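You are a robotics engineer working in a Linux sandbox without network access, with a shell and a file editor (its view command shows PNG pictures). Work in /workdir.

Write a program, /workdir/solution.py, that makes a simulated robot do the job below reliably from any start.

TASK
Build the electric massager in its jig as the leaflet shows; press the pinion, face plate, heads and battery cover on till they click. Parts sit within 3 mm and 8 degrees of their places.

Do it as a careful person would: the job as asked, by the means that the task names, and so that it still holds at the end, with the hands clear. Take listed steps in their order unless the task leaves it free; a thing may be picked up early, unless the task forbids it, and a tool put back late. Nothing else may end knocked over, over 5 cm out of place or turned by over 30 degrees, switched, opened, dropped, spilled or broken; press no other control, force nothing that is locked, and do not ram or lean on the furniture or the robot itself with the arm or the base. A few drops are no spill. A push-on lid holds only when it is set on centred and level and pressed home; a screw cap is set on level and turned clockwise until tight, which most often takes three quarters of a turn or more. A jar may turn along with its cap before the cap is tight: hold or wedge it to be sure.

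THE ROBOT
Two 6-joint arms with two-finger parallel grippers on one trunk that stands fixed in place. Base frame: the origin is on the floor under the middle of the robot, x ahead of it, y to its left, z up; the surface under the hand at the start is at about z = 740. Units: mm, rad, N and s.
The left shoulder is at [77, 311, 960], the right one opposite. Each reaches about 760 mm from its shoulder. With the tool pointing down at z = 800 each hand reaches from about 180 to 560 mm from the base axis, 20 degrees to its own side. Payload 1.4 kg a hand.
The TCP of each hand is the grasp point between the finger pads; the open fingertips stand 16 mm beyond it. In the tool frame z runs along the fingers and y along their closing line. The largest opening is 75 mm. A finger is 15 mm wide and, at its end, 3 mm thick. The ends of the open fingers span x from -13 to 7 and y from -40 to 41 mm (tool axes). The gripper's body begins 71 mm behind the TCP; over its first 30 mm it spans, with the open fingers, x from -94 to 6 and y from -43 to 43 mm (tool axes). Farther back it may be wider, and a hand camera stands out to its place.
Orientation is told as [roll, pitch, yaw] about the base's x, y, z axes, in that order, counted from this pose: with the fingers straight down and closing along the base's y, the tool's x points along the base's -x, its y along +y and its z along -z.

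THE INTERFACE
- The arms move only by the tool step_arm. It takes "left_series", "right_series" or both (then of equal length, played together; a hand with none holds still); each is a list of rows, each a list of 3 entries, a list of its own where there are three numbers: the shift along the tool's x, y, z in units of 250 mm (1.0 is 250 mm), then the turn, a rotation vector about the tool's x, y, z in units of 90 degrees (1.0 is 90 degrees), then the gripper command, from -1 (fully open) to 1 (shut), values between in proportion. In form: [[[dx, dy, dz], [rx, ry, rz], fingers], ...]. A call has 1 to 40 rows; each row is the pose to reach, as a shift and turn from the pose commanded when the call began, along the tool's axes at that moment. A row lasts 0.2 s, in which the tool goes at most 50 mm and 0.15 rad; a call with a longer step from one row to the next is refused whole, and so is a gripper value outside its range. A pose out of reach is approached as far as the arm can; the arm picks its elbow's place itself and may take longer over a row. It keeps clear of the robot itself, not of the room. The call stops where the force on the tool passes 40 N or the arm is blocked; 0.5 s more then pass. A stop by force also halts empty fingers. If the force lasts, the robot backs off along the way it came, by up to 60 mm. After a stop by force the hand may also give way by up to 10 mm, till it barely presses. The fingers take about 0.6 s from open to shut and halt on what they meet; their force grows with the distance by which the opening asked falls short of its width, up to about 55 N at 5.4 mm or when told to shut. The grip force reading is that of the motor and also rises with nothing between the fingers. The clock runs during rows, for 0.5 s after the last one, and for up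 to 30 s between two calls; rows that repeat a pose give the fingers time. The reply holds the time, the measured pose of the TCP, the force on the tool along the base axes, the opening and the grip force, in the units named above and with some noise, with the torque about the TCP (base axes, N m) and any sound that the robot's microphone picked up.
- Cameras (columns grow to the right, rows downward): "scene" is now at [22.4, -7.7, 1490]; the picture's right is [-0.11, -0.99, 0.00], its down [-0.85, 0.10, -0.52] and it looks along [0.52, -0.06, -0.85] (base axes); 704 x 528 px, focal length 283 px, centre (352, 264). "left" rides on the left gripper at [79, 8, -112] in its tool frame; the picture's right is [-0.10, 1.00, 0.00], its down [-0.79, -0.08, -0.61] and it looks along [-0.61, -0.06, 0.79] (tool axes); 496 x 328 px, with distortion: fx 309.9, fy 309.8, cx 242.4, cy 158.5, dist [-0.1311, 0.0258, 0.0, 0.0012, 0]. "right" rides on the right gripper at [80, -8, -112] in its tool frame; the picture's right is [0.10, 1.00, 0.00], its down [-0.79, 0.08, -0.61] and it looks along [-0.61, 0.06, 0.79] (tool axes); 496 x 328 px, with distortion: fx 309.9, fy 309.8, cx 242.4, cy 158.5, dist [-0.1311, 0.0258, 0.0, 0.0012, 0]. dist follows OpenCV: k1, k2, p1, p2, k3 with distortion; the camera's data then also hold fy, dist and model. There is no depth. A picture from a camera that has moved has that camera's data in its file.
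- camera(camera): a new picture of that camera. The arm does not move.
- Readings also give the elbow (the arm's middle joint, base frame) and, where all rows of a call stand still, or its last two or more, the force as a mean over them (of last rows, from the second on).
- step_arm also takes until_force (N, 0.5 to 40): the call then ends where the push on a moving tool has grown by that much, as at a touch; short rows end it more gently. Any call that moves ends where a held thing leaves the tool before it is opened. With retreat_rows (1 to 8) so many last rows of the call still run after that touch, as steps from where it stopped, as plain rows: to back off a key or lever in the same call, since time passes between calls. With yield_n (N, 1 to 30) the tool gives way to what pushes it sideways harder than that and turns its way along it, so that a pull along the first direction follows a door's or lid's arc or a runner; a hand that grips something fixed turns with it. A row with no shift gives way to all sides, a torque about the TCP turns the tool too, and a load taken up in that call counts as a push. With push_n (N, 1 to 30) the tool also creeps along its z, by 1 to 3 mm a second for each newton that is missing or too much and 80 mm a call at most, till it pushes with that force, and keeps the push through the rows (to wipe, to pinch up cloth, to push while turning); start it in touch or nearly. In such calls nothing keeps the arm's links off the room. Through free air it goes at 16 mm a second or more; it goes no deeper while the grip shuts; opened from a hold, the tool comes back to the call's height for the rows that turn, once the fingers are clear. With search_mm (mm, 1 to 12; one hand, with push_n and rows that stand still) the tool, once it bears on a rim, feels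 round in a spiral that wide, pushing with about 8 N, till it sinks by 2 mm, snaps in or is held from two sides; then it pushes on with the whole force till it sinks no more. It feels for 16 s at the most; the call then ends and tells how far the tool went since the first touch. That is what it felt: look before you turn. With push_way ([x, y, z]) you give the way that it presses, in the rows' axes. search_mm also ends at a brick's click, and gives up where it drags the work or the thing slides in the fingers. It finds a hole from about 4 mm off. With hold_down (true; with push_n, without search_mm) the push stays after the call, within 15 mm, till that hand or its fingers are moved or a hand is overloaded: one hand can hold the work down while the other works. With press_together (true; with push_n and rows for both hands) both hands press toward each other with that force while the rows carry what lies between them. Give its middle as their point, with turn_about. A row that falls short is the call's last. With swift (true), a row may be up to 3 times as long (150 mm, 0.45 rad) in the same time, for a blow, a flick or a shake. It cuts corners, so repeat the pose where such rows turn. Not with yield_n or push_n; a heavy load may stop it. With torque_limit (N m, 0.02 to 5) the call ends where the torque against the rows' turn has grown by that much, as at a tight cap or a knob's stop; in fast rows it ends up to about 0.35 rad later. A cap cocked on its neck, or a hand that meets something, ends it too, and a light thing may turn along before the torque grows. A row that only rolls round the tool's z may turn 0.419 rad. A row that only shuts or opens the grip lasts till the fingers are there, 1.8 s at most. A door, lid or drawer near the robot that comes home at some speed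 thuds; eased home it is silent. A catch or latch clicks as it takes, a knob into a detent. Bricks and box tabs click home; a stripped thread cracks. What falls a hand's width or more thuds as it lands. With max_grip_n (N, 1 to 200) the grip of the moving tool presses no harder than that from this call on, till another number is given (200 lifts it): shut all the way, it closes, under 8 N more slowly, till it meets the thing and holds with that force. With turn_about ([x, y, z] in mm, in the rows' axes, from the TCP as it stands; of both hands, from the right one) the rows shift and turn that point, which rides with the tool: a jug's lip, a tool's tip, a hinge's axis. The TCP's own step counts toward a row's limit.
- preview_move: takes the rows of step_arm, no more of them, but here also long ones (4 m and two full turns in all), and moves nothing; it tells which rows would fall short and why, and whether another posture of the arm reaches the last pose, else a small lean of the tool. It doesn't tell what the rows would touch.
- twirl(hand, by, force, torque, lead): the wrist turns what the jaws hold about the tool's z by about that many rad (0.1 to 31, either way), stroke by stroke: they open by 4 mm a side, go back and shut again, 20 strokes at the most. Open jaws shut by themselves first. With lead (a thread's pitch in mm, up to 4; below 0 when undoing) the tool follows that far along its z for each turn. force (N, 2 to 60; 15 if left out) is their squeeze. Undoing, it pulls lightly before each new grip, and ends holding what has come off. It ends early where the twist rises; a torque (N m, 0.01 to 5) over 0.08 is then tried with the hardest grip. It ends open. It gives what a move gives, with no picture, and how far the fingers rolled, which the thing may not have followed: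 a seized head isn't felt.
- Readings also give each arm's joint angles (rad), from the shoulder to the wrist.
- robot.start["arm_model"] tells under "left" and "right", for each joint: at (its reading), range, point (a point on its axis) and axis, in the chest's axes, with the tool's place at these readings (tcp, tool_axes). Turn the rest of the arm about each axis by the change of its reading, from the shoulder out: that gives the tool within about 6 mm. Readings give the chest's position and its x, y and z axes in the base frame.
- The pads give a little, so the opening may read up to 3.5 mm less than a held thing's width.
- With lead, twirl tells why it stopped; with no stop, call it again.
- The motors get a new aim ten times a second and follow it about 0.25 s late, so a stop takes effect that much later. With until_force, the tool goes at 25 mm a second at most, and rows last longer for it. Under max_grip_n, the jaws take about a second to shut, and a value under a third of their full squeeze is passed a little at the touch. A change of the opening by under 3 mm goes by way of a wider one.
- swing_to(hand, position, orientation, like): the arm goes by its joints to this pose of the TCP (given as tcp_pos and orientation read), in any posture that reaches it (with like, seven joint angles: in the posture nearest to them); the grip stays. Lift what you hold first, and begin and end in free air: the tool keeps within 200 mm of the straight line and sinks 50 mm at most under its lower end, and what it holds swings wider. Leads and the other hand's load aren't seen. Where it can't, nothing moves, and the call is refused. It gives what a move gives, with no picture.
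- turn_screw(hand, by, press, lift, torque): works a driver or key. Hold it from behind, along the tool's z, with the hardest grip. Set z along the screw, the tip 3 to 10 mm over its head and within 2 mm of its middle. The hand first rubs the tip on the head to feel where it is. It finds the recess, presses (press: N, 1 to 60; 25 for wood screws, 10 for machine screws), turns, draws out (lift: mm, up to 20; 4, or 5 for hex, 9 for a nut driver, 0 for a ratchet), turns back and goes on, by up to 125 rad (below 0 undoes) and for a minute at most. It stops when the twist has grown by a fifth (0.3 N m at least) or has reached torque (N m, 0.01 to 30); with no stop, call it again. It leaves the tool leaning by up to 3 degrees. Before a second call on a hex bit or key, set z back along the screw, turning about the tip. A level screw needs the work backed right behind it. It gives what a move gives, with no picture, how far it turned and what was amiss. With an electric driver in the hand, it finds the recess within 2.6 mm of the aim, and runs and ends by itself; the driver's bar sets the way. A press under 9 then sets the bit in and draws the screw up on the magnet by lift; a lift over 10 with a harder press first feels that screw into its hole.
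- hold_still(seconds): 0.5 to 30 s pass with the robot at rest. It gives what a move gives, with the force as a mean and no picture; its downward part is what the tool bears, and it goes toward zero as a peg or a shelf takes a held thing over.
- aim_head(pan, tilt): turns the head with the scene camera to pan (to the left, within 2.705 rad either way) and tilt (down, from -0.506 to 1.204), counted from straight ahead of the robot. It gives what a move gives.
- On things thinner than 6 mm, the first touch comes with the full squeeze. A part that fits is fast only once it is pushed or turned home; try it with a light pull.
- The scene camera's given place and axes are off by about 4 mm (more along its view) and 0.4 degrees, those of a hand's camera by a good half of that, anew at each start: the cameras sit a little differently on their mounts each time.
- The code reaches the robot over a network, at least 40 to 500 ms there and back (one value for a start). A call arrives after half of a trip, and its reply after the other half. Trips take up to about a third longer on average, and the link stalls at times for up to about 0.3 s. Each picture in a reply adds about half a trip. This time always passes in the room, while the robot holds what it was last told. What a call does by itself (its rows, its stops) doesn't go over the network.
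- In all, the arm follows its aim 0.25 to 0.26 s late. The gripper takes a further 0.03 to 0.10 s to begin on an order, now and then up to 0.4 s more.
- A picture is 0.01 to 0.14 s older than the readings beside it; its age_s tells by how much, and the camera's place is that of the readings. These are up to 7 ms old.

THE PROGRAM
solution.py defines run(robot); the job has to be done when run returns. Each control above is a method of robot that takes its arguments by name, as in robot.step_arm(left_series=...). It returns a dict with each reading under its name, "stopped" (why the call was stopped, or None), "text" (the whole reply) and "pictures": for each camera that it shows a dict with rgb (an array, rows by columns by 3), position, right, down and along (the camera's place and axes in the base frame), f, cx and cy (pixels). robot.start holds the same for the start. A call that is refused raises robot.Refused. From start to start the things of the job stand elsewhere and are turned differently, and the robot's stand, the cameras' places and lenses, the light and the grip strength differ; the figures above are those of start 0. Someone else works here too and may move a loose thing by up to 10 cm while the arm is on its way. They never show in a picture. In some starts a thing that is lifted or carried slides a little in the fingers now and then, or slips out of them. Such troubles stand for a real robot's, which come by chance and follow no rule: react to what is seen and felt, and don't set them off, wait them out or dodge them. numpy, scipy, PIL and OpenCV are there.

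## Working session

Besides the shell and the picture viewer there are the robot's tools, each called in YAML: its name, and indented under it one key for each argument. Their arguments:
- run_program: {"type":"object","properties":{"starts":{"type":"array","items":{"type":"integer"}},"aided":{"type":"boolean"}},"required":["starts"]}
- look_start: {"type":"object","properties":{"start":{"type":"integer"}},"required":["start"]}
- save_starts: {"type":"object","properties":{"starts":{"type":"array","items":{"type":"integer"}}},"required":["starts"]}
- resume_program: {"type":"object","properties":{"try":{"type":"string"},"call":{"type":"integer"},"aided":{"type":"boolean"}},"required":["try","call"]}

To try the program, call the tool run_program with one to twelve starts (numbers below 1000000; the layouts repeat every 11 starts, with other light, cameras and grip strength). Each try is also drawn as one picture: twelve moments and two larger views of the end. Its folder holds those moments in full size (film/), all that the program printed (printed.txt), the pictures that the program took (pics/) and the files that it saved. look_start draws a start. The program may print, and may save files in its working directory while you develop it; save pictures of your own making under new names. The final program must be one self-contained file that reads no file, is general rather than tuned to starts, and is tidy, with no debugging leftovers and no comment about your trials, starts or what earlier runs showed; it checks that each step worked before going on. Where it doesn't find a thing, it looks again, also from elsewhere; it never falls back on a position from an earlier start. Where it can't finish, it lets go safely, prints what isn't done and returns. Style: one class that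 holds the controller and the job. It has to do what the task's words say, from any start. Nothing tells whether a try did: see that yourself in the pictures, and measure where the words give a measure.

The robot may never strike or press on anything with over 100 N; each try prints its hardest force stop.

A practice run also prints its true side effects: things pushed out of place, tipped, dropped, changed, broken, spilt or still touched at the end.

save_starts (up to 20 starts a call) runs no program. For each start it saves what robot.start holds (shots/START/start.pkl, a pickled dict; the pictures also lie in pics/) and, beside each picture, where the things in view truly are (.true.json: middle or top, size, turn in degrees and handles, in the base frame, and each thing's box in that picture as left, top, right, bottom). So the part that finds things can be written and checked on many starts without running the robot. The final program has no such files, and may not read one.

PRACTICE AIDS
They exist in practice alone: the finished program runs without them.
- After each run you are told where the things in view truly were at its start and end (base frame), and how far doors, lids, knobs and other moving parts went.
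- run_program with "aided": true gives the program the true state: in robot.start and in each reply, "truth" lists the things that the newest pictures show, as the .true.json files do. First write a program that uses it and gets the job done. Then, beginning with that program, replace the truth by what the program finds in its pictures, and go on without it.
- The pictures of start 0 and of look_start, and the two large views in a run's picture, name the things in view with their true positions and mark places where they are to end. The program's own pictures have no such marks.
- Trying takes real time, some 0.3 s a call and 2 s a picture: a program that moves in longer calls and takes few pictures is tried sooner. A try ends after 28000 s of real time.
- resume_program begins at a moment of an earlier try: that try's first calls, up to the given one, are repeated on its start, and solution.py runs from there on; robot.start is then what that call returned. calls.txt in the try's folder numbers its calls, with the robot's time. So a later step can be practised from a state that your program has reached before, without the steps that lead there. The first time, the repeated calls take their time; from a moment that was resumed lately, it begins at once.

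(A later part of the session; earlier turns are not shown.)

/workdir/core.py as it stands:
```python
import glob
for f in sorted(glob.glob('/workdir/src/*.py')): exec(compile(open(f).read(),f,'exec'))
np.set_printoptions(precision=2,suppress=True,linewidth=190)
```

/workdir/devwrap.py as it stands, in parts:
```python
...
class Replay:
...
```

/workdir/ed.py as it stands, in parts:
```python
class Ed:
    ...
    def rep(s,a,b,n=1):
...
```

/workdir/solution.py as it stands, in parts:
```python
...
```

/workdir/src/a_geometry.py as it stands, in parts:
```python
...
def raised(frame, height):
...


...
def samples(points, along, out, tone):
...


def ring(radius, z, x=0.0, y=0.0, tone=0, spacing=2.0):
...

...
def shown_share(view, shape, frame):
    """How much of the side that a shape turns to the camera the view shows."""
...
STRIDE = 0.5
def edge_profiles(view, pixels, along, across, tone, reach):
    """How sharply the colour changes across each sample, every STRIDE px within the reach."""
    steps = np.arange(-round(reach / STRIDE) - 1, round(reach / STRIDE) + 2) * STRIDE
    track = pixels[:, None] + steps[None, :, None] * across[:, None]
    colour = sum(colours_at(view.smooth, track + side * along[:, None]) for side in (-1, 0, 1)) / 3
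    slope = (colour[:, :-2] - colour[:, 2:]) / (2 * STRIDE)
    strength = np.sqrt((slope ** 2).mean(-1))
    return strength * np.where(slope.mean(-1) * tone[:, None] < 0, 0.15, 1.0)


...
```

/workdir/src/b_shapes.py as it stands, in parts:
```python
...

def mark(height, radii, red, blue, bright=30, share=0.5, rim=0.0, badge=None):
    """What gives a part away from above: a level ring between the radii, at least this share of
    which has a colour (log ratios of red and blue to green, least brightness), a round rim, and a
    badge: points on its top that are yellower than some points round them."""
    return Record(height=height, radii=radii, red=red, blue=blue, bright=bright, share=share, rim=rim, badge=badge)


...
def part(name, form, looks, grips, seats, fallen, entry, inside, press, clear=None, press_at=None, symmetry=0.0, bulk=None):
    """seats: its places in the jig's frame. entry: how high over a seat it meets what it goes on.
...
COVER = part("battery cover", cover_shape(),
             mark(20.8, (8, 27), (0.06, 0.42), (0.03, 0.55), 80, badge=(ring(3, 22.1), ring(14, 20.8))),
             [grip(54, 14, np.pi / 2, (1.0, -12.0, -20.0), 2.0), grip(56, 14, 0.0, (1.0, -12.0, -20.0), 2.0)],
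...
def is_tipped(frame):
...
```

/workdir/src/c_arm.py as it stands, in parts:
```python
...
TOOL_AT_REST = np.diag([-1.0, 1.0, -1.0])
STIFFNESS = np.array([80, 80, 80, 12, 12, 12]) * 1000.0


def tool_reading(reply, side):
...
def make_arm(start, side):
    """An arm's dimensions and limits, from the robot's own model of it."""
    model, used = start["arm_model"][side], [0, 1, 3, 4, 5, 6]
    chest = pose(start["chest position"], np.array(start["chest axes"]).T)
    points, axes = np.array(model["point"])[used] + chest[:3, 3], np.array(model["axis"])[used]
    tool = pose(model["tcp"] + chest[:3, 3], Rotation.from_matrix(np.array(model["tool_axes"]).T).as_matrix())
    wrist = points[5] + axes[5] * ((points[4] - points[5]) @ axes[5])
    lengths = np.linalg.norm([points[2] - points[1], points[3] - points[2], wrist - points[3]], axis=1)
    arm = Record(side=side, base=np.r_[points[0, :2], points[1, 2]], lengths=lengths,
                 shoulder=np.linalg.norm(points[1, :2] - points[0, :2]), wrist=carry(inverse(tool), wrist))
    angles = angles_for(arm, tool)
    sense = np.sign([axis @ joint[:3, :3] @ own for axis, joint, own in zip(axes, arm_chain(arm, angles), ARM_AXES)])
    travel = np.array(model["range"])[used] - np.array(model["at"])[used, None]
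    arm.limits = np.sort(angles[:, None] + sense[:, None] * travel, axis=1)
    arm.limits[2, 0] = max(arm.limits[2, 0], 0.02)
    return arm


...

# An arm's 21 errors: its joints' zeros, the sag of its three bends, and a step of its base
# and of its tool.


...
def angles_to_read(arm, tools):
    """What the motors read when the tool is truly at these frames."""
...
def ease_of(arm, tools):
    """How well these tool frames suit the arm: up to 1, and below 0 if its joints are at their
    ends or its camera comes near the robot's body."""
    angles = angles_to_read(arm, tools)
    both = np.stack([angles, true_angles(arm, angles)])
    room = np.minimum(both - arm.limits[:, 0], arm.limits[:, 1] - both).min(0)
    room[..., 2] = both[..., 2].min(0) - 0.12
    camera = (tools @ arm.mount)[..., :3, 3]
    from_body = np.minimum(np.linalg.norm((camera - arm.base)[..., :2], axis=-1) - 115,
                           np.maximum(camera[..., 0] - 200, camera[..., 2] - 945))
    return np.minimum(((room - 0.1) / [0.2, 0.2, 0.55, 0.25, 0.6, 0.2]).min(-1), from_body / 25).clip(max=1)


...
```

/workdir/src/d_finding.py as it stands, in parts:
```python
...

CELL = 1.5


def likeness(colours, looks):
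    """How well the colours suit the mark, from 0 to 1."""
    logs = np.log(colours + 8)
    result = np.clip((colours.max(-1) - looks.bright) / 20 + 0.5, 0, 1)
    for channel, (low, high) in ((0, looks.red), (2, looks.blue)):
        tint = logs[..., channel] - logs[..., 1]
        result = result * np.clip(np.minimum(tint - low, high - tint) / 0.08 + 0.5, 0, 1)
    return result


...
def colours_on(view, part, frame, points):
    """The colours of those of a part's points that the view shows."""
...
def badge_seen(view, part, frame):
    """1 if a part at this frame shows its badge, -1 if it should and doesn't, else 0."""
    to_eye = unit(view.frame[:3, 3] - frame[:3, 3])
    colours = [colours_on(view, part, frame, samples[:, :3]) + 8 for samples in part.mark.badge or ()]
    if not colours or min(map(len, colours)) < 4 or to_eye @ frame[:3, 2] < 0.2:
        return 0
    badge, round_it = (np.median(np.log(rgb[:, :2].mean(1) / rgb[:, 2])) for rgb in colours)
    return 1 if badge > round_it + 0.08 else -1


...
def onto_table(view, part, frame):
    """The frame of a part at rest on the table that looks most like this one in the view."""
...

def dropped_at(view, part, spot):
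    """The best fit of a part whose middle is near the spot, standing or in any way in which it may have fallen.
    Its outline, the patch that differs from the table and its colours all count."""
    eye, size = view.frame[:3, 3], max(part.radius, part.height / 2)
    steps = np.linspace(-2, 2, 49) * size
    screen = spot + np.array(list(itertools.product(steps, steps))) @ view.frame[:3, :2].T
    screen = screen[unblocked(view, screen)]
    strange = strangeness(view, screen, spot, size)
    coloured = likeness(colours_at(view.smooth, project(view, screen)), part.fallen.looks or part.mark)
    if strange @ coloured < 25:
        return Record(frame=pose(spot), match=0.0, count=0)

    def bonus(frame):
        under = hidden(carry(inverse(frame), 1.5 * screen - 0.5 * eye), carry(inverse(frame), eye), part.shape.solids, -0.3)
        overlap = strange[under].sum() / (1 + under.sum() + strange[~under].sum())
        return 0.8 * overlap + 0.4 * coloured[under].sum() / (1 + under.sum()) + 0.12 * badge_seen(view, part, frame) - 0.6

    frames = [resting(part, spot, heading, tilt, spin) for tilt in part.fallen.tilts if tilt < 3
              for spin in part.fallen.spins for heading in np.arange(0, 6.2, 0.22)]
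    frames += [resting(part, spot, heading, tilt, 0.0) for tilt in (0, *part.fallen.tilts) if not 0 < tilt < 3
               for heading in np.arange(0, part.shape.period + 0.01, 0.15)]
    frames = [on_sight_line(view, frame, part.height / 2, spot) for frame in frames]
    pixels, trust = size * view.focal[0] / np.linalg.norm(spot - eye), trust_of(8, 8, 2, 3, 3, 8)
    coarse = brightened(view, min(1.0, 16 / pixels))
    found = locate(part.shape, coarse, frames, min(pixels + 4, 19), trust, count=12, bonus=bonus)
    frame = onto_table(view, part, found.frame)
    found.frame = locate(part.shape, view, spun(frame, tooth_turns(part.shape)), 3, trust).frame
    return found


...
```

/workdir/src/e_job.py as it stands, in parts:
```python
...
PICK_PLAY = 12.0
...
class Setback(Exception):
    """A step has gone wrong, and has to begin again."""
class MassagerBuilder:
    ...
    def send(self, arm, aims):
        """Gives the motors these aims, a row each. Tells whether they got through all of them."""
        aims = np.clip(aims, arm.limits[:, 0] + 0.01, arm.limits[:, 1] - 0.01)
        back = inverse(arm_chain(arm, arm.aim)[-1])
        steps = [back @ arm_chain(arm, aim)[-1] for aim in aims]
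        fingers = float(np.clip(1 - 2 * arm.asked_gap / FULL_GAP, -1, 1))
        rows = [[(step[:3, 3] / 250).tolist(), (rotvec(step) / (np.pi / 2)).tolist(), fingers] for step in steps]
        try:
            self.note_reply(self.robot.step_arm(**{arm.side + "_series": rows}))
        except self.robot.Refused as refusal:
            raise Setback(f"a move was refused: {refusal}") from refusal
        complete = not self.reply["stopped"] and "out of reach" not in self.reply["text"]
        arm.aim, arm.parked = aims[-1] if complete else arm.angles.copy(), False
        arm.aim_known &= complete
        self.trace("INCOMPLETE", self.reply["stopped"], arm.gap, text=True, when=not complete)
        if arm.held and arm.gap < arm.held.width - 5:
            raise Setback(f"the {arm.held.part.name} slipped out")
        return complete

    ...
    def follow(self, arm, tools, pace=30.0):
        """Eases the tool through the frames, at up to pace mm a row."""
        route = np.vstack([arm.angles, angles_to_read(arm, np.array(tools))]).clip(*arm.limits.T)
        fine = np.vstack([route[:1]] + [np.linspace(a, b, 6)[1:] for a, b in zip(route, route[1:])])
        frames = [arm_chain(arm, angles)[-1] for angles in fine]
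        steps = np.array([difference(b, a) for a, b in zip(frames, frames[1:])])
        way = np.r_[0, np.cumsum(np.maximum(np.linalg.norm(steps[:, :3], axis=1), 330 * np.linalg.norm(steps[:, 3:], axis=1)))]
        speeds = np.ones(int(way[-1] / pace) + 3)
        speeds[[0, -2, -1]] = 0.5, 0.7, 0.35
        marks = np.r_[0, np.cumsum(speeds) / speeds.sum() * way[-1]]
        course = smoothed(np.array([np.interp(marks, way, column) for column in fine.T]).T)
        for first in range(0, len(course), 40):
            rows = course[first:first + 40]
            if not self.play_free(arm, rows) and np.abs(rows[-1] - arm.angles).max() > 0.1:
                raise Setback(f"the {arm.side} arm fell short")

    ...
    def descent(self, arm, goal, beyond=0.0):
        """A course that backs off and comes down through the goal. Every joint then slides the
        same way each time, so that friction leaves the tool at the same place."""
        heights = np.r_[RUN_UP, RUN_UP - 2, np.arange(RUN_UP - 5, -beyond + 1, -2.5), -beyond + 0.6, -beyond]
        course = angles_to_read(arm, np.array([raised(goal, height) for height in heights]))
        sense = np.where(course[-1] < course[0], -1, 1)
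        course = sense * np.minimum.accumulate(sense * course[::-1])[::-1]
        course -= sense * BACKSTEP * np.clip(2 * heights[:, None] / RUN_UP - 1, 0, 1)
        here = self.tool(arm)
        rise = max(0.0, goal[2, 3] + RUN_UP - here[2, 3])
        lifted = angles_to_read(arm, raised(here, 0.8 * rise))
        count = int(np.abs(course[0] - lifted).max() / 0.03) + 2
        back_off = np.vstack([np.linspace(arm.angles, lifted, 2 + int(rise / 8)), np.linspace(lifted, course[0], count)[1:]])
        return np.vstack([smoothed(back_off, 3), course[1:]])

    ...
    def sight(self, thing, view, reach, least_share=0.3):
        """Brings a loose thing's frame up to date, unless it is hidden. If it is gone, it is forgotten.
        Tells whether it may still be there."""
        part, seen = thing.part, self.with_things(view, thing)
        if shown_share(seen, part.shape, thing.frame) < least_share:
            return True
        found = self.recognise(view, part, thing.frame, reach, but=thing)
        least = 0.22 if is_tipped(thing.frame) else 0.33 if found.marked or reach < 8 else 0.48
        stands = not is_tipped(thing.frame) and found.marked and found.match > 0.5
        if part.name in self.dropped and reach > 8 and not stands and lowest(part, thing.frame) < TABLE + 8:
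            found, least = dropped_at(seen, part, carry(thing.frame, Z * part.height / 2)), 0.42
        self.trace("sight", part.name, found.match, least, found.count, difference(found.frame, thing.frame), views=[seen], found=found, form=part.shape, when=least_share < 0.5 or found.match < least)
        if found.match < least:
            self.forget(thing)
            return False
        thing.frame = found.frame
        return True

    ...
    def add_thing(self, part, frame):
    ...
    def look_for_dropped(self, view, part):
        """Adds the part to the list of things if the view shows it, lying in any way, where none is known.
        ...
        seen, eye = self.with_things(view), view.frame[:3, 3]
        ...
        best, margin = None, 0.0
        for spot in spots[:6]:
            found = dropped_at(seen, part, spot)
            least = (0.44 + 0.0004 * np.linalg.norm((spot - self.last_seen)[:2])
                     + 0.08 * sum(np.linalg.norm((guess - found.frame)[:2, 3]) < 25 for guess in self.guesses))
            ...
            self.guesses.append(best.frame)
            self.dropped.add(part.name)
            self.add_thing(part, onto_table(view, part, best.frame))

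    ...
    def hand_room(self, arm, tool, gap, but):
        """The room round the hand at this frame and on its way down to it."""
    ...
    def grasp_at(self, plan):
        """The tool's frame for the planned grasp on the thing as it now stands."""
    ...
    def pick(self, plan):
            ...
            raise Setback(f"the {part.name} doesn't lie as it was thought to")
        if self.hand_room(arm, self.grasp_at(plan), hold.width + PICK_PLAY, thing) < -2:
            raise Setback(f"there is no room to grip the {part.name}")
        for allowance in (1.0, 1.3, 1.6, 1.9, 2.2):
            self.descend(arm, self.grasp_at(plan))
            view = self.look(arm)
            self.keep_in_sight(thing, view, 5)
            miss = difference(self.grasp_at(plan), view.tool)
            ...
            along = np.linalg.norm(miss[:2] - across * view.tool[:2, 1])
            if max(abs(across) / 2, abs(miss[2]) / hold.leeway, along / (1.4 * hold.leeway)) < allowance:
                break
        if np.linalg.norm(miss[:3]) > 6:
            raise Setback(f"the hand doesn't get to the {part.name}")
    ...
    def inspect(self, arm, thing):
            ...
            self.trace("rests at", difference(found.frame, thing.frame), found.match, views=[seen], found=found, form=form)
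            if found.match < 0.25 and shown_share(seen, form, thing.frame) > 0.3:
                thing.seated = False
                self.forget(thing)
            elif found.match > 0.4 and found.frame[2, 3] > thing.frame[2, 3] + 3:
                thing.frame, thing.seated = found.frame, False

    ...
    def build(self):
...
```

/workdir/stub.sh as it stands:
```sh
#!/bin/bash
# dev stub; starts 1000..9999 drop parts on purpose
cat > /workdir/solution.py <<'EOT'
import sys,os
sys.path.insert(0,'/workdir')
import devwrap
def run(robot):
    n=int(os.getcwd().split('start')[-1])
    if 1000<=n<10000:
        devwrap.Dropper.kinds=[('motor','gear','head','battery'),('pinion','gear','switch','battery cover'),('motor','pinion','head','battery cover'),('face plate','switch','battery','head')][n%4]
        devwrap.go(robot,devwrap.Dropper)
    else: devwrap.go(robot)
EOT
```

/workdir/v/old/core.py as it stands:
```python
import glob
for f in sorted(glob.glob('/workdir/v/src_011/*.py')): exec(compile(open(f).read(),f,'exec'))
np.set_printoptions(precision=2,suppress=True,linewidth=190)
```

```bash
cd /workdir && cp -r src v/src_026 && python3 - <<'EOT'
from ed import Ed
with Ed('a_geometry.py') as e:
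    e.rep('''    """How sharply the colour changes across each sample, every STRIDE px within the reach."""''',
          '''    """How sharply the colour changes across each sample, every STRIDE px within the reach.
    A change counts for more in the dark."""''')
    e.rep('''    strength = np.sqrt((slope ** 2).mean(-1))
''','''    strength = np.sqrt((slope ** 2).mean(-1) * np.clip(80 / (colour.mean((1, 2)) + 4), 1, 6)[:, None])
''')
with Ed('b_shapes.py') as e:
    e.rep('''def mark(height, radii, red, blue, bright=30, share=0.5, rim=0.0, badge=None):''','''def mark(height, radii, red, blue, bright=30, share=0.5, rim=0.0, badge=None, pale=False):''')
    e.rep('''    badge: points on its top that are yellower than some points round them."""
    return Record(height=height, radii=radii, red=red, blue=blue, bright=bright, share=share, rim=rim, badge=badge)''',
'''    badge: points on its top that are yellower than some points round them. Strong light turns a pale top white."""
    return Record(height=height, radii=radii, red=red, blue=blue, bright=bright, share=share, rim=rim, badge=badge, pale=pale)''')
    e.rep('''badge=(ring(3, 22.1), ring(14, 20.8))),''','''badge=(ring(3, 22.1), ring(14, 20.8)), pale=True),''')
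with Ed('c_arm.py') as e:
    e.rep("arm.limits[2, 0] = max(arm.limits[2, 0], 0.02)","arm.limits[2, 0] = max(arm.limits[2, 0], LEAST_BEND)")
    e.rep('''STIFFNESS = np.array([80, 80, 80, 12, 12, 12]) * 1000.0
''','''STIFFNESS = np.array([80, 80, 80, 12, 12, 12]) * 1000.0
LEAST_BEND = 0.12
''')
    e.rep('''

# An arm's 21 errors''','''

def within_limits(arm, angles, margin=0.0):
    """The nearest angles that the arm may take. An elbow that is too straight is bent so that
    the tool only comes in a little."""
    low, high = arm.limits[:, 0] + margin, arm.limits[:, 1] - margin
    share = arm.lengths[1] / arm.lengths[:2].sum()
    return np.clip(angles + np.maximum(low - angles, 0)[..., 2:3] * [0, -share, 1, share - 1, 0, 0], low, high)


# An arm's 21 errors''')
    e.rep("room[..., 2] = both[..., 2].min(0) - 0.12","room[..., 2] = both[..., 2].min(0) - LEAST_BEND")
with Ed('d_finding.py') as e:
    e.rep('''CELL = 1.5
''','''CELL = 1.5
WASHED_OUT = 243
''')
    e.rep('''        result = result * np.clip(np.minimum(tint - low, high - tint) / 0.08 + 0.5, 0, 1)
''','''        low = np.where(looks.pale & (colours[..., channel] > WASHED_OUT), -0.06, low)
        result = result * np.clip(np.minimum(tint - low, high - tint) / 0.08 + 0.5, 0, 1)
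''')
    e.rep('''    colours = [colours_on(view, part, frame, samples[:, :3]) + 8 for samples in part.mark.badge or ()]''',
          '''    colours = [colours_on(view, part, frame, samples[:, :3]) for samples in part.mark.badge or ()]''')
    e.rep('''    badge, round_it = (np.median(np.log(rgb[:, :2].mean(1) / rgb[:, 2])) for rgb in colours)
    return 1 if badge > round_it + 0.08 else -1''','''    badge, round_it = (np.median(np.log((rgb[:, :2].mean(1) + 8) / (rgb[:, 2] + 8))) for rgb in colours)
    return 1 if badge > round_it + 0.08 or (part.mark.pale and np.median(colours[1][:, 2]) > WASHED_OUT) else -1''')
    e.rep('''def dropped_at(view, part, spot):
    """The best fit of a part whose middle is near the spot, standing or in any way in which it may have fallen.
    Its outline, the patch that differs from the table and its colours all count."""''',
'''def dropped_at(view, part, spot, doubt=0.0):
    """The best fit of a part whose middle is near the spot, standing or in any way in which it may have fallen.
    Its outline, the patch that differs from the table and its colours all count, and the doubt that it fell."""''')
    e.rep('''        return 0.8 * overlap + 0.4 * coloured[under].sum() / (1 + under.sum()) + 0.12 * badge_seen(view, part, frame) - 0.6''',
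'''        return (0.8 * overlap + 0.4 * coloured[under].sum() / (1 + under.sum()) + 0.12 * badge_seen(view, part, frame)
                - doubt * is_tipped(frame) - 0.6)''')
with Ed('e_job.py') as e:
    e.rep("aims = np.clip(aims, arm.limits[:, 0] + 0.01, arm.limits[:, 1] - 0.01)","aims = within_limits(arm, np.array(aims), 0.01)")
    e.rep("route = np.vstack([arm.angles, angles_to_read(arm, np.array(tools))]).clip(*arm.limits.T)",
          "route = within_limits(arm, np.vstack([arm.angles, angles_to_read(arm, np.array(tools))]))")
    e.rep("        course = angles_to_read(arm, np.array([raised(goal, height) for height in heights]))\n",
          "        course = within_limits(arm, angles_to_read(arm, np.array([raised(goal, height) for height in heights])), 0.03)\n")
    e.rep("        lifted = angles_to_read(arm, raised(here, 0.8 * rise))","        lifted = within_limits(arm, angles_to_read(arm, raised(here, 0.8 * rise)))")
    e.rep("least = 0.22 if is_tipped(thing.frame) else 0.33 if found.marked or reach < 8 else 0.48",
          "least = 0.22 if is_tipped(thing.frame) else 0.48 - 0.15 * found.marked - 0.12 * (reach < 8)")
    e.rep("            found = dropped_at(seen, part, spot)\n","            found = dropped_at(seen, part, spot, 0.0 if part.name in self.dropped else 0.1)\n")
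    e.rep('''            self.dropped.add(part.name)
            self.add_thing(part, onto_table(view, part, best.frame))''','''            if is_tipped(best.frame):
                self.dropped.add(part.name)
            self.add_thing(part, onto_table(view, part, best.frame))''')
    e.rep('''        if self.hand_room(arm, self.grasp_at(plan), hold.width + PICK_PLAY, thing) < -2:
            raise Setback(f"there is no room to grip the {part.name}")
        for allowance in (1.0, 1.3, 1.6, 1.9, 2.2):
''','''        if self.hand_room(arm, self.grasp_at(plan), hold.width + PICK_PLAY, thing) < -2:
            raise Setback(f"there is no room to grip the {part.name}")
        for allowance in (1.0, 1.3, 1.6, 1.9, 2.2):
            if ease_of(arm, self.grasp_at(plan)) < -0.08:
                raise Setback(f"the {part.name} is out of reach for this grasp")
''')
    e.rep('''            if max(abs(across) / 2, abs(miss[2]) / hold.leeway, along / (1.4 * hold.leeway)) < allowance:
                break
''','''            error = max(abs(across) / 2, abs(miss[2]) / hold.leeway, along / (1.4 * hold.leeway))
            if error < allowance or (allowance > 1 and np.linalg.norm(miss[:3]) > 9):
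                break
''')
    e.rep('''            if found.match < 0.25 and shown_share(seen, form, thing.frame) > 0.3:''','''            off = (found.frame - thing.frame)[:3, 3]
            if found.match < 0.25 and shown_share(seen, form, thing.frame) > 0.3:''')
    e.rep("elif found.match > 0.4 and found.frame[2, 3] > thing.frame[2, 3] + 3:","elif found.match > 0.4 and (off[2] > 1.8 or np.linalg.norm(off[:2]) > 2.6):")
EOT
cat > rpl2.py <<'EOT'
"""replay a run (until it diverges) into a temp trace: python3 rpl2.py RUN OUT"""
import sys,os,shutil
from devwrap import *
out=sys.argv[2];shutil.rmtree(out,ignore_errors=True);os.makedirs(out)
class R(Dev): pass
R.out=out
try: R(Replay(sys.argv[1])).build()
except Done as e: print(e)
EOT
(python3 rpl2.py runs/026_start68 v/r68 & python3 rpl2.py runs/026_start75 v/r75; wait); grep -E 'switch' v/r68/trace.txt | cut -c1-140 | head; grep -E 'cover|found' v/r75/trace.txt | cut -c1-140 | head
```

```text
diverged at 137: step_arm vs camera
diverged at 52: step_arm vs camera
 40 t117 new switch [641.3 487.8] 0.58 [] 
 50 t140 new battery cover [564.6 -299.6] 0.75 [] 
 50 t140 found 14 1 
```

```bash
cd /workdir && cat > t23.py <<'EOT'
import sys,glob,os,tempfile
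old={}
for f in sorted(glob.glob('/workdir/v/src_026/*.py')): exec(compile(open(f).read(),f,'exec'),old)
import core as new, devwrap, numpy as np
rows=[]
class R(old['MassagerBuilder']):
    def trace(s,*w,views=None,found=None,form=None,when=True,**k):
        if when and w[0] in('sight','rests at') and views:
            part=[p for p in old['LEAFLET_ORDER'] if p.shape is form][0];v=views[0];tr=old['trust_of'](8,8,2,.5,.5,6)
            decoy=old['pose'](v.frame[:3,0]*[1,1,0]*(part.radius*2+8))@found.frame
            out=[]
            for M in (old,vars(new)):
                a=M['locate'](form,v,[found.frame],3,tr);b=M['locate'](form,v,[decoy],14,tr)
                out+=[a.match,b.match if b.count>60 else np.nan]
                if M is old: fa=a.frame
            rows.append((part.name,*out,np.linalg.norm((a.frame-fa)[:3,3])))
for d in sys.argv[1:]:
    try: R(devwrap.Replay(d)).build()
    except devwrap.Done as e: print(d,e)
for p in sorted({r[0] for r in rows}):
    a=np.array([r[1:] for r in rows if r[0]==p])
    print(f'{p:14s}',len(a),'min',a[:,[0,2]].min(0),'med',np.median(a[:,[0,2]],0),'decoy max',np.nanmax(a[:,[1,3]],0),'shift max %.2f'%a[:,4].max())
EOT
(timeout 550 python3 t23.py runs/026_start68 runs/023_start56 > v/a.txt 2>&1 & timeout 550 python3 t23.py runs/026_start72 runs/023_start61 runs/023_start64 > v/b.txt 2>&1; wait); cat v/a.txt v/b.txt | grep -v Warn
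```

```text
Not fitted: switch, battery, battery cover.
The massager is built.
battery        7 min [0.64 0.68] med [0.74 0.77] decoy max [0.19 0.19] shift max 0.05
battery cover  3 min [0.81 0.81] med [0.81 0.81] decoy max [0.05 0.05] shift max 0.00
face plate     7 min [0.82 0.82] med [0.86 0.86] decoy max [0.19 0.19] shift max 0.02
gear           35 min [0.57 0.59] med [0.69 0.7 ] decoy max [0.83 0.83] shift max 0.21
head           19 min [0.51 0.54] med [0.62 0.66] decoy max [0.21 0.24] shift max 0.12
motor          7 min [0.43 0.43] med [0.59 0.59] decoy max [0.31 0.31] shift max 0.04
pinion         8 min [0.49 0.56] med [0.61 0.68] decoy max [0.09 0.1 ] shift max 0.20
switch         31 min [0.24 0.33] med [0.44 0.52] decoy max [0.17 0.18] shift max 0.45
A click is missing after the battery cover, although all was pressed again.
The massager is built.
The massager is built.
The massager is built.
battery        16 min [0.66 0.67] med [0.78 0.79] decoy max [0.15 0.15] shift max 0.07
battery cover  7 min [0.79 0.79] med [0.84 0.84] decoy max [0.12 0.07] shift max 0.01
face plate     6 min [0.84 0.84] med [0.87 0.87] decoy max [0.16 0.17] shift max 0.01
gear           43 min [0.45 0.46] med [0.73 0.73] decoy max [0.78 0.79] shift max 0.18
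head           31 min [0.32 0.32] med [0.63 0.68] decoy max [0.4  0.39] shift max 0.23
motor          11 min [0.47 0.48] med [0.61 0.61] decoy max [0.23 0.23] shift max 0.08
pinion         8 min [0.35 0.5 ] med [0.51 0.62] decoy max [0.11 0.15] shift max 0.16
switch         13 min [0.55 0.57] med [0.67 0.69] decoy max [0.24 0.24] shift max 0.20
```

```bash
cd /workdir && ./stub.sh
```

```text
(no output)
```

run_program:
  starts: [68,75,77,78,79,80,81,82,83,84,85,86]

```text
start 68: the program ran to its end; ended at 1326 s after 493 calls; force stops 0; side effects: none; picture: runs/032_start68/film.png
truly, at the start (base frame, mm): small motor middle [524.0, 222.0, 760.0], turned -76.0 degrees; nylon gear middle [736.0, 376.0, 753.0], turned 104.0 degrees; nylon gear middle [587.0, 309.0, 753.0], turned 170.0 degrees; nylon gear middle [385.0, 62.0, 753.0], turned -16.0 degrees; nylon gear middle [441.0, 270.0, 753.0], turned -8.0 degrees; battery pack middle [509.0, -53.0, 749.0], turned -65.0 degrees; brass pinion middle [699.0, 185.0, 746.0], turned -21.0 degrees; face plate middle [650.0, -95.0, 749.0], turned 134.0 degrees; massage head middle [382.0, -15.0, 752.0], turned -8.0 degrees; massage head middle [546.0, -152.0, 752.0], turned 136.0 degrees; massage head middle [479.0, -120.0, 752.0], turned 33.0 degrees; massage head middle [464.0, 4.0, 752.0], turned 166.0 degrees; battery cover middle [496.0, -286.0, 751.0], turned 23.0 degrees; massager housing middle [590.0, 86.0, 775.0], turned -90.0 degrees
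truly, at the end (base frame, mm): face plate middle [590.0, 113.0, 806.0], turned -91.0 degrees; massage head middle [608.0, 95.0, 818.0], turned -38.0 degrees; massage head middle [572.0, 95.0, 818.0], turned 156.0 degrees; massage head middle [572.0, 131.0, 818.0], turned 65.0 degrees; massage head middle [608.0, 131.0, 819.0], turned -94.0 degrees; battery cover middle [590.0, 36.0, 789.0], turned -90.0 degrees
The massager is built.
calls 493 real 2023 cpu 160

start 75: the program ran to its end; ended at 711 s after 317 calls; force stops 0; side effects: none; picture: runs/032_start75/film.png
truly, at the start (base frame, mm): small motor middle [483.0, 294.0, 760.0], turned 92.0 degrees; nylon gear middle [557.0, 368.0, 753.0], turned 163.0 degrees; nylon gear middle [295.0, 185.0, 753.0], turned -8.0 degrees; nylon gear middle [434.0, 351.0, 753.0], turned 157.0 degrees; nylon gear middle [352.0, 270.0, 753.0], turned 120.0 degrees; battery pack middle [287.0, 116.0, 749.0], turned -1.0 degrees; switch module middle [302.0, 428.0, 749.0], turned -28.0 degrees; brass pinion middle [408.0, 198.0, 746.0], turned -176.0 degrees; face plate middle [551.0, -83.0, 749.0], turned 174.0 degrees; massage head middle [360.0, 124.0, 752.0], turned 118.0 degrees; massage head middle [324.0, 42.0, 752.0], turned -30.0 degrees; massage head middle [572.0, 148.0, 752.0], turned 173.0 degrees; massage head middle [562.0, -183.0, 752.0], turned 162.0 degrees; battery cover middle [569.0, -296.0, 751.0], turned -75.0 degrees; massager housing middle [490.0, 86.0, 775.0], turned -90.0 degrees
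truly, at the end (base frame, mm): battery pack middle [491.0, 49.0, 787.0], turned 90.0 degrees; face plate middle [491.0, 115.0, 806.0], turned 180.0 degrees; massage head middle [509.0, 133.0, 818.0], turned -174.0 degrees; massage head middle [509.0, 97.0, 818.0], turned 39.0 degrees; massage head middle [473.0, 133.0, 818.0], turned 145.0 degrees; massage head middle [473.0, 97.0, 818.0], turned 163.0 degrees; battery cover middle [490.0, 38.0, 789.0], turned 89.0 degrees; massager housing middle [491.0, 87.0, 775.0], turned -90.0 degrees
The massager is built.
calls 317 real 1216 cpu 76

start 77: the program ran to its end; ended at 1122 s after 425 calls; force stops 0; side effects: none; picture: runs/032_start77/film.png
truly, at the start (base frame, mm): small motor middle [628.0, 167.0, 760.0], turned -177.0 degrees; nylon gear middle [495.0, 313.0, 753.0], turned 103.0 degrees; nylon gear middle [556.0, 179.0, 753.0], turned 162.0 degrees; nylon gear middle [383.0, 51.0, 753.0], turned 90.0 degrees; nylon gear middle [503.0, 389.0, 753.0], turned -75.0 degrees; battery pack middle [462.0, 242.0, 749.0], turned 163.0 degrees; switch module middle [430.0, 409.0, 749.0], turned 44.0 degrees; face plate middle [581.0, -172.0, 749.0], turned -36.0 degrees; massage head middle [546.0, -290.0, 752.0], turned 109.0 degrees; massage head middle [330.0, -326.0, 752.0], turned 51.0 degrees; massage head middle [354.0, -263.0, 752.0], turned 100.0 degrees; massage head middle [602.0, -304.0, 752.0], turned -68.0 degrees; battery cover middle [413.0, -169.0, 751.0], turned -2.0 degrees; massager housing middle [540.0, -14.0, 775.0], turned -90.0 degrees
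truly, at the end (base frame, mm): battery pack middle [540.0, -51.0, 787.0], turned 90.0 degrees; switch module middle [540.0, -74.0, 787.0], turned -90.0 degrees; face plate middle [541.0, 15.0, 806.0], turned -1.0 degrees; massage head middle [523.0, 33.0, 818.0], turned 168.0 degrees; massage head middle [523.0, -3.0, 818.0], turned 30.0 degrees; massage head middle [559.0, -3.0, 818.0], turned 81.0 degrees; massage head middle [559.0, 33.0, 818.0], turned -68.0 degrees; battery cover middle [540.0, -62.0, 789.0], turned 90.0 degrees
The massager is built.
calls 425 real 1782 cpu 136

start 78: the program ran to its end; ended at 849 s after 331 calls; force stops 0; side effects: none; picture: runs/032_start78/film.png
truly, at the start (base frame, mm): small motor middle [406.0, -184.0, 760.0], turned 175.0 degrees; nylon gear middle [456.0, -37.0, 753.0], turned -66.0 degrees; nylon gear middle [701.0, 357.0, 753.0], turned -75.0 degrees; nylon gear middle [560.0, -174.0, 753.0], turned -28.0 degrees; nylon gear middle [554.0, 330.0, 753.0], turned -123.0 degrees; battery pack middle [619.0, 259.0, 749.0], turned 28.0 degrees; switch module middle [455.0, 57.0, 749.0], turned 99.0 degrees; brass pinion middle [648.0, -20.0, 746.0], turned -29.0 degrees; face plate middle [687.0, -244.0, 749.0], turned 80.0 degrees; massage head middle [435.0, -111.0, 752.0], turned -164.0 degrees; massage head middle [398.0, 38.0, 752.0], turned 78.0 degrees; massage head middle [499.0, -127.0, 752.0], turned -148.0 degrees; massage head middle [469.0, -239.0, 752.0], turned -167.0 degrees; battery cover middle [503.0, -360.0, 751.0], turned -51.0 degrees; massager housing middle [540.0, -14.0, 775.0], turned -90.0 degrees
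truly, at the end (base frame, mm): battery pack middle [540.0, -51.0, 787.0], turned 90.0 degrees; switch module middle [540.0, -74.0, 787.0], turned 90.0 degrees; face plate middle [541.0, 15.0, 806.0], turned 89.0 degrees; massage head middle [559.0, 32.0, 819.0], turned -174.0 degrees; massage head middle [559.0, -4.0, 818.0], turned 120.0 degrees; massage head middle [523.0, 33.0, 818.0], turned 123.0 degrees; massage head middle [523.0, -3.0, 819.0], turned -108.0 degrees; battery cover middle [540.0, -62.0, 789.0], turned 89.0 degrees
The massager is built.
calls 331 real 1338 cpu 70

start 79: the program ran to its end; ended at 866 s after 381 calls; force stops 0; side effects: none; picture: runs/032_start79/film.png
truly, at the start (base frame, mm): small motor middle [524.0, 222.0, 760.0], turned -76.0 degrees; nylon gear middle [736.0, 376.0, 753.0], turned 104.0 degrees; nylon gear middle [587.0, 309.0, 753.0], turned 170.0 degrees; nylon gear middle [385.0, 62.0, 753.0], turned -16.0 degrees; nylon gear middle [441.0, 270.0, 753.0], turned -8.0 degrees; battery pack middle [509.0, -53.0, 749.0], turned -65.0 degrees; brass pinion middle [699.0, 185.0, 746.0], turned -21.0 degrees; face plate middle [650.0, -95.0, 749.0], turned 134.0 degrees; massage head middle [382.0, -15.0, 752.0], turned -8.0 degrees; massage head middle [546.0, -152.0, 752.0], turned 136.0 degrees; massage head middle [479.0, -120.0, 752.0], turned 33.0 degrees; massage head middle [464.0, 4.0, 752.0], turned 166.0 degrees; battery cover middle [496.0, -286.0, 751.0], turned 23.0 degrees; massager housing middle [590.0, 86.0, 775.0], turned -90.0 degrees
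truly, at the end (base frame, mm): battery pack middle [590.0, 47.0, 787.0], turned -90.0 degrees; switch module middle [590.0, 24.0, 787.0], turned 90.0 degrees; face plate middle [590.0, 113.0, 806.0], turned -90.0 degrees; massage head middle [608.0, 95.0, 818.0], turned 23.0 degrees; massage head middle [572.0, 95.0, 818.0], turned -173.0 degrees; massage head middle [572.0, 131.0, 818.0], turned 56.0 degrees; massage head middle [608.0, 131.0, 818.0], turned 168.0 degrees; battery cover middle [590.0, 36.0, 789.0], turned 90.0 degrees
The massager is built.
calls 381 real 1412 cpu 75

start 80: the program ran to its end; ended at 769 s after 348 calls; force stops 0; side effects: none; picture: runs/032_start80/film.png
truly, at the start (base frame, mm): small motor middle [393.0, 194.0, 760.0], turned -154.0 degrees; nylon gear middle [637.0, 159.0, 753.0], turned -103.0 degrees; nylon gear middle [626.0, 246.0, 753.0], turned 131.0 degrees; nylon gear middle [476.0, 73.0, 753.0], turned 165.0 degrees; nylon gear middle [469.0, 14.0, 753.0], turned 57.0 degrees; battery pack middle [449.0, 195.0, 749.0], turned 27.0 degrees; switch module middle [703.0, 248.0, 749.0], turned -164.0 degrees; face plate middle [770.0, -198.0, 749.0], turned 93.0 degrees; massage head middle [475.0, -51.0, 752.0], turned 20.0 degrees; massage head middle [395.0, -31.0, 752.0], turned 123.0 degrees; massage head middle [553.0, -319.0, 752.0], turned -111.0 degrees; massage head middle [499.0, -107.0, 752.0], turned 72.0 degrees; battery cover middle [473.0, -313.0, 751.0], turned -63.0 degrees; massager housing middle [590.0, -14.0, 775.0], turned -90.0 degrees
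truly, at the end (base frame, mm): battery pack middle [590.0, -53.0, 787.0], turned 90.0 degrees; switch module middle [591.0, -76.0, 787.0], turned 90.0 degrees; face plate middle [590.0, 13.0, 806.0], turned 90.0 degrees; massage head middle [572.0, 31.0, 818.0], turned 10.0 degrees; massage head middle [608.0, 31.0, 818.0], turned 103.0 degrees; massage head middle [572.0, -5.0, 818.0], turned -131.0 degrees; massage head middle [608.0, -5.0, 818.0], turned 62.0 degrees; battery cover middle [590.0, -64.0, 789.0], turned -90.0 degrees
The massager is built.
calls 348 real 1292 cpu 86

start 81: the program ran to its end; ended at 779 s after 349 calls; force stops 0; side effects: none; picture: runs/032_start81/film.png
truly, at the start (base frame, mm): small motor middle [661.0, 35.0, 760.0], turned 110.0 degrees; nylon gear middle [526.0, -151.0, 753.0], turned 8.0 degrees; nylon gear middle [539.0, 29.0, 753.0], turned 129.0 degrees; nylon gear middle [301.0, -253.0, 753.0], turned 154.0 degrees; nylon gear middle [451.0, 124.0, 753.0], turned -122.0 degrees; battery pack middle [353.0, -26.0, 749.0], turned -113.0 degrees; switch module middle [678.0, -50.0, 749.0], turned -155.0 degrees; brass pinion middle [354.0, -242.0, 746.0], turned -124.0 degrees; face plate middle [520.0, -546.0, 749.0], turned 175.0 degrees; massage head middle [440.0, -162.0, 752.0], turned -147.0 degrees; massage head middle [383.0, -193.0, 752.0], turned -61.0 degrees; massage head middle [584.0, -346.0, 752.0], turned -75.0 degrees; massage head middle [360.0, -630.0, 752.0], turned -20.0 degrees; battery cover middle [546.0, -659.0, 751.0], turned 122.0 degrees; massager housing middle [440.0, -314.0, 775.0], turned -90.0 degrees
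truly, at the end (base frame, mm): small motor middle [441.0, -285.0, 776.0], turned 30.0 degrees; nylon gear middle [459.0, -267.0, 800.0], turned 29.0 degrees; nylon gear middle [423.0, -303.0, 800.0], turned 139.0 degrees; nylon gear middle [423.0, -267.0, 800.0], turned -132.0 degrees; battery pack middle [440.0, -351.0, 787.0], turned -90.0 degrees; switch module middle [441.0, -374.0, 787.0], turned -91.0 degrees; face plate middle [441.0, -285.0, 806.0], turned 90.0 degrees; massage head middle [423.0, -303.0, 818.0], turned -38.0 degrees; massage head middle [423.0, -267.0, 818.0], turned -151.0 degrees; massage head middle [459.0, -267.0, 818.0], turned -85.0 degrees; massage head middle [459.0, -303.0, 818.0], turned -70.0 degrees; battery cover middle [440.0, -362.0, 789.0], turned -90.0 degrees; massager housing middle [441.0, -314.0, 775.0], turned -90.0 degrees; scrap tray middle [410.0, 635.0, 760.0], turned -90.0 degrees
The massager is built.
calls 349 real 1271 cpu 77

start 82: the program ran to its end; ended at 810 s after 350 calls; force stops 0; side effects: none; picture: runs/032_start82/film.png
truly, at the start (base frame, mm): small motor middle [339.0, 237.0, 760.0], turned 174.0 degrees; nylon gear middle [582.0, 188.0, 753.0], turned -72.0 degrees; nylon gear middle [403.0, 51.0, 753.0], turned 41.0 degrees; nylon gear middle [562.0, 114.0, 753.0], turned 101.0 degrees; nylon gear middle [635.0, 249.0, 753.0], turned -180.0 degrees; battery pack middle [410.0, 196.0, 749.0], turned -165.0 degrees; switch module middle [563.0, 391.0, 749.0], turned 147.0 degrees; brass pinion middle [529.0, 293.0, 746.0], turned -64.0 degrees; face plate middle [381.0, -118.0, 749.0], turned 149.0 degrees; massage head middle [428.0, -398.0, 752.0],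 turned 8.0 degrees; massage head middle [580.0, -362.0, 752.0], turned -9.0 degrees; massage head middle [463.0, -295.0, 752.0], turned 98.0 degrees; massage head middle [462.0, 60.0, 752.0], turned -50.0 degrees; battery cover middle [394.0, -273.0, 751.0], turned -102.0 degrees; massager housing middle [540.0, -64.0, 775.0], turned -90.0 degrees
truly, at the end (base frame, mm): switch module middle [540.0, -124.0, 787.0], turned -91.0 degrees; face plate middle [540.0, -35.0, 806.0], turned 89.0 degrees; massage head middle [522.0, -17.0, 818.0], turned -3.0 degrees; massage head middle [522.0, -53.0, 818.0], turned 71.0 degrees; massage head middle [558.0, -53.0, 819.0], turned 57.0 degrees; massage head middle [558.0, -17.0, 818.0], turned -72.0 degrees; battery cover middle [540.0, -112.0, 789.0], turned -90.0 degrees
The massager is built.
calls 350 real 1367 cpu 74

start 83: the program ran to its end; ended at 739 s after 324 calls; force stops 0; side effects: none; picture: runs/032_start83/film.png
truly, at the start (base frame, mm): small motor middle [570.0, 105.0, 760.0], turned -58.0 degrees; nylon gear middle [673.0, 39.0, 753.0], turned 91.0 degrees; nylon gear middle [593.0, 249.0, 753.0], turned 11.0 degrees; nylon gear middle [505.0, 370.0, 753.0], turned -166.0 degrees; nylon gear middle [431.0, 111.0, 753.0], turned -163.0 degrees; battery pack middle [635.0, -26.0, 749.0], turned -60.0 degrees; switch module middle [460.0, 180.0, 749.0], turned -151.0 degrees; brass pinion middle [672.0, 178.0, 746.0], turned 81.0 degrees; face plate middle [362.0, -289.0, 749.0], turned 102.0 degrees; massage head middle [461.0, 13.0, 752.0], turned 169.0 degrees; massage head middle [442.0, -87.0, 752.0], turned 102.0 degrees; massage head middle [647.0, -110.0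, 752.0], turned 104.0 degrees; massage head middle [549.0, -227.0, 752.0], turned -70.0 degrees; battery cover middle [380.0, -398.0, 751.0], turned -156.0 degrees; massager housing middle [540.0, -64.0, 775.0], turned -90.0 degrees
truly, at the end (base frame, mm): nylon gear middle [523.0, -52.0, 800.0], turned 120.0 degrees; nylon gear middle [523.0, -17.0, 800.0], turned 50.0 degrees; nylon gear middle [558.0, -53.0, 800.0], turned -176.0 degrees; battery pack middle [540.0, -101.0, 787.0], turned 90.0 degrees; face plate middle [541.0, -35.0, 806.0], turned 180.0 degrees; massage head middle [558.0, -53.0, 818.0], turned 109.0 degrees; massage head middle [559.0, -17.0, 819.0], turned 92.0 degrees; massage head middle [523.0, -53.0, 819.0], turned 133.0 degrees; massage head middle [523.0, -17.0, 818.0], turned -159.0 degrees; battery cover middle [540.0, -112.0, 789.0], turned -90.0 degrees
The massager is built.
calls 324 real 1161 cpu 78

start 84: the program ran to its end; ended at 676 s after 298 calls; force stops 0; side effects: none; picture: runs/032_start84/film.png
truly, at the start (base frame, mm): small motor middle [381.0, 58.0, 760.0], turned -34.0 degrees; nylon gear middle [598.0, 112.0, 753.0], turned 113.0 degrees; nylon gear middle [474.0, 88.0, 753.0], turned -77.0 degrees; nylon gear middle [476.0, 305.0, 753.0], turned 115.0 degrees; nylon gear middle [410.0, 116.0, 753.0], turned -48.0 degrees; battery pack middle [406.0, -38.0, 749.0], turned 118.0 degrees; switch module middle [503.0, 1.0, 749.0], turned -116.0 degrees; brass pinion middle [595.0, -2.0, 746.0], turned -50.0 degrees; face plate middle [422.0, -191.0, 749.0], turned 88.0 degrees; massage head middle [563.0, -239.0, 752.0], turned -51.0 degrees; massage head middle [527.0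, -532.0, 752.0], turned -117.0 degrees; massage head middle [589.0, -339.0, 752.0], turned 64.0 degrees; massage head middle [523.0, -375.0, 752.0], turned -10.0 degrees; battery cover middle [371.0, -494.0, 751.0], turned -96.0 degrees; massager housing middle [540.0, -114.0, 775.0], turned -90.0 degrees
truly, at the end (base frame, mm): nylon gear middle [522.0, -68.0, 800.0], turned 74.0 degrees; nylon gear middle [559.0, -104.0, 800.0], turned -97.0 degrees; nylon gear middle [523.0, -104.0, 800.0], turned 145.0 degrees; nylon gear middle [558.0, -68.0, 800.0], turned -56.0 degrees; brass pinion middle [541.0, -86.0, 793.0], turned -40.0 degrees; face plate middle [540.0, -86.0, 806.0], turned 180.0 degrees; massage head middle [558.0, -68.0, 818.0], turned -50.0 degrees; massage head middle [523.0, -104.0, 818.0], turned -87.0 degrees; massage head middle [559.0, -104.0, 818.0], turned 44.0 degrees; massage head middle [522.0, -68.0, 818.0], turned -19.0 degrees; battery cover middle [540.0, -163.0, 789.0], turned 90.0 degrees
The massager is built.
calls 298 real 1122 cpu 61

start 85: the program ran to its end; ended at 879 s after 368 calls; force stops 0; side effects: none; picture: runs/032_start85/film.png
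truly, at the start (base frame, mm): small motor middle [339.0, 141.0, 760.0], turned 173.0 degrees; nylon gear middle [367.0, 283.0, 753.0], turned 111.0 degrees; nylon gear middle [459.0, 206.0, 753.0], turned -37.0 degrees; nylon gear middle [454.0, 116.0, 753.0], turned -1.0 degrees; nylon gear middle [652.0, 97.0, 753.0], turned 83.0 degrees; battery pack middle [621.0, 326.0, 749.0], turned -87.0 degrees; switch module middle [540.0, 232.0, 749.0], turned 44.0 degrees; brass pinion middle [453.0, -60.0, 746.0], turned 170.0 degrees; face plate middle [601.0, -199.0, 749.0], turned -102.0 degrees; massage head middle [672.0, -72.0, 752.0], turned 72.0 degrees; massage head middle [408.0, -307.0, 752.0], turned -95.0 degrees; massage head middle [632.0, -3.0, 752.0], turned -174.0 degrees; massage head middle [393.0, 136.0, 752.0], turned -121.0 degrees; battery cover middle [384.0, -140.0, 751.0], turned -135.0 degrees
truly, at the end (base frame, mm): battery pack middle [540.0, -1.0, 787.0], turned -90.0 degrees; switch module middle [540.0, -24.0, 787.0], turned 89.0 degrees; face plate middle [541.0, 65.0, 806.0], turned -91.0 degrees; massage head middle [523.0, 83.0, 818.0], turned 122.0 degrees; massage head middle [523.0, 47.0, 818.0], turned -115.0 degrees; massage head middle [559.0, 47.0, 818.0], turned -164.0 degrees; massage head middle [559.0, 83.0, 818.0], turned -134.0 degrees; battery cover middle [540.0, -12.0, 789.0], turned -90.0 degrees
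The massager is built.
calls 368 real 1419 cpu 82

start 86: the program ran to its end; ended at 707 s after 315 calls; force stops 0; side effects: none; picture: runs/032_start86/film.png
truly, at the start (base frame, mm): small motor middle [483.0, 294.0, 760.0], turned 92.0 degrees; nylon gear middle [557.0, 368.0, 753.0], turned 163.0 degrees; nylon gear middle [295.0, 185.0, 753.0], turned -8.0 degrees; nylon gear middle [434.0, 351.0, 753.0], turned 157.0 degrees; nylon gear middle [352.0, 270.0, 753.0], turned 120.0 degrees; battery pack middle [287.0, 116.0, 749.0], turned -1.0 degrees; switch module middle [302.0, 428.0, 749.0], turned -28.0 degrees; brass pinion middle [408.0, 198.0, 746.0], turned -176.0 degrees; face plate middle [551.0, -83.0, 749.0], turned 174.0 degrees; massage head middle [360.0, 124.0, 752.0], turned 118.0 degrees; massage head middle [324.0, 42.0, 752.0], turned -30.0 degrees; massage head middle [572.0, 148.0, 752.0], turned 173.0 degrees; massage head middle [562.0, -183.0, 752.0], turned 162.0 degrees; battery cover middle [569.0, -296.0, 751.0], turned -75.0 degrees; massager housing middle [490.0, 86.0, 775.0], turned -90.0 degrees
truly, at the end (base frame, mm): battery pack middle [490.0, 50.0, 787.0], turned 90.0 degrees; face plate middle [491.0, 115.0, 806.0], turned 179.0 degrees; massage head middle [473.0, 133.0, 818.0], turned 147.0 degrees; massage head middle [509.0, 133.0, 818.0], turned 59.0 degrees; massage head middle [509.0, 97.0, 818.0], turned 93.0 degrees; massage head middle [473.0, 98.0, 818.0], turned 142.0 degrees; battery cover middle [490.0, 38.0, 789.0], turned 90.0 degrees; massager housing middle [490.0, 87.0, 775.0], turned -90.0 degrees
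The massager is built.
calls 315 real 1133 cpu 69
```

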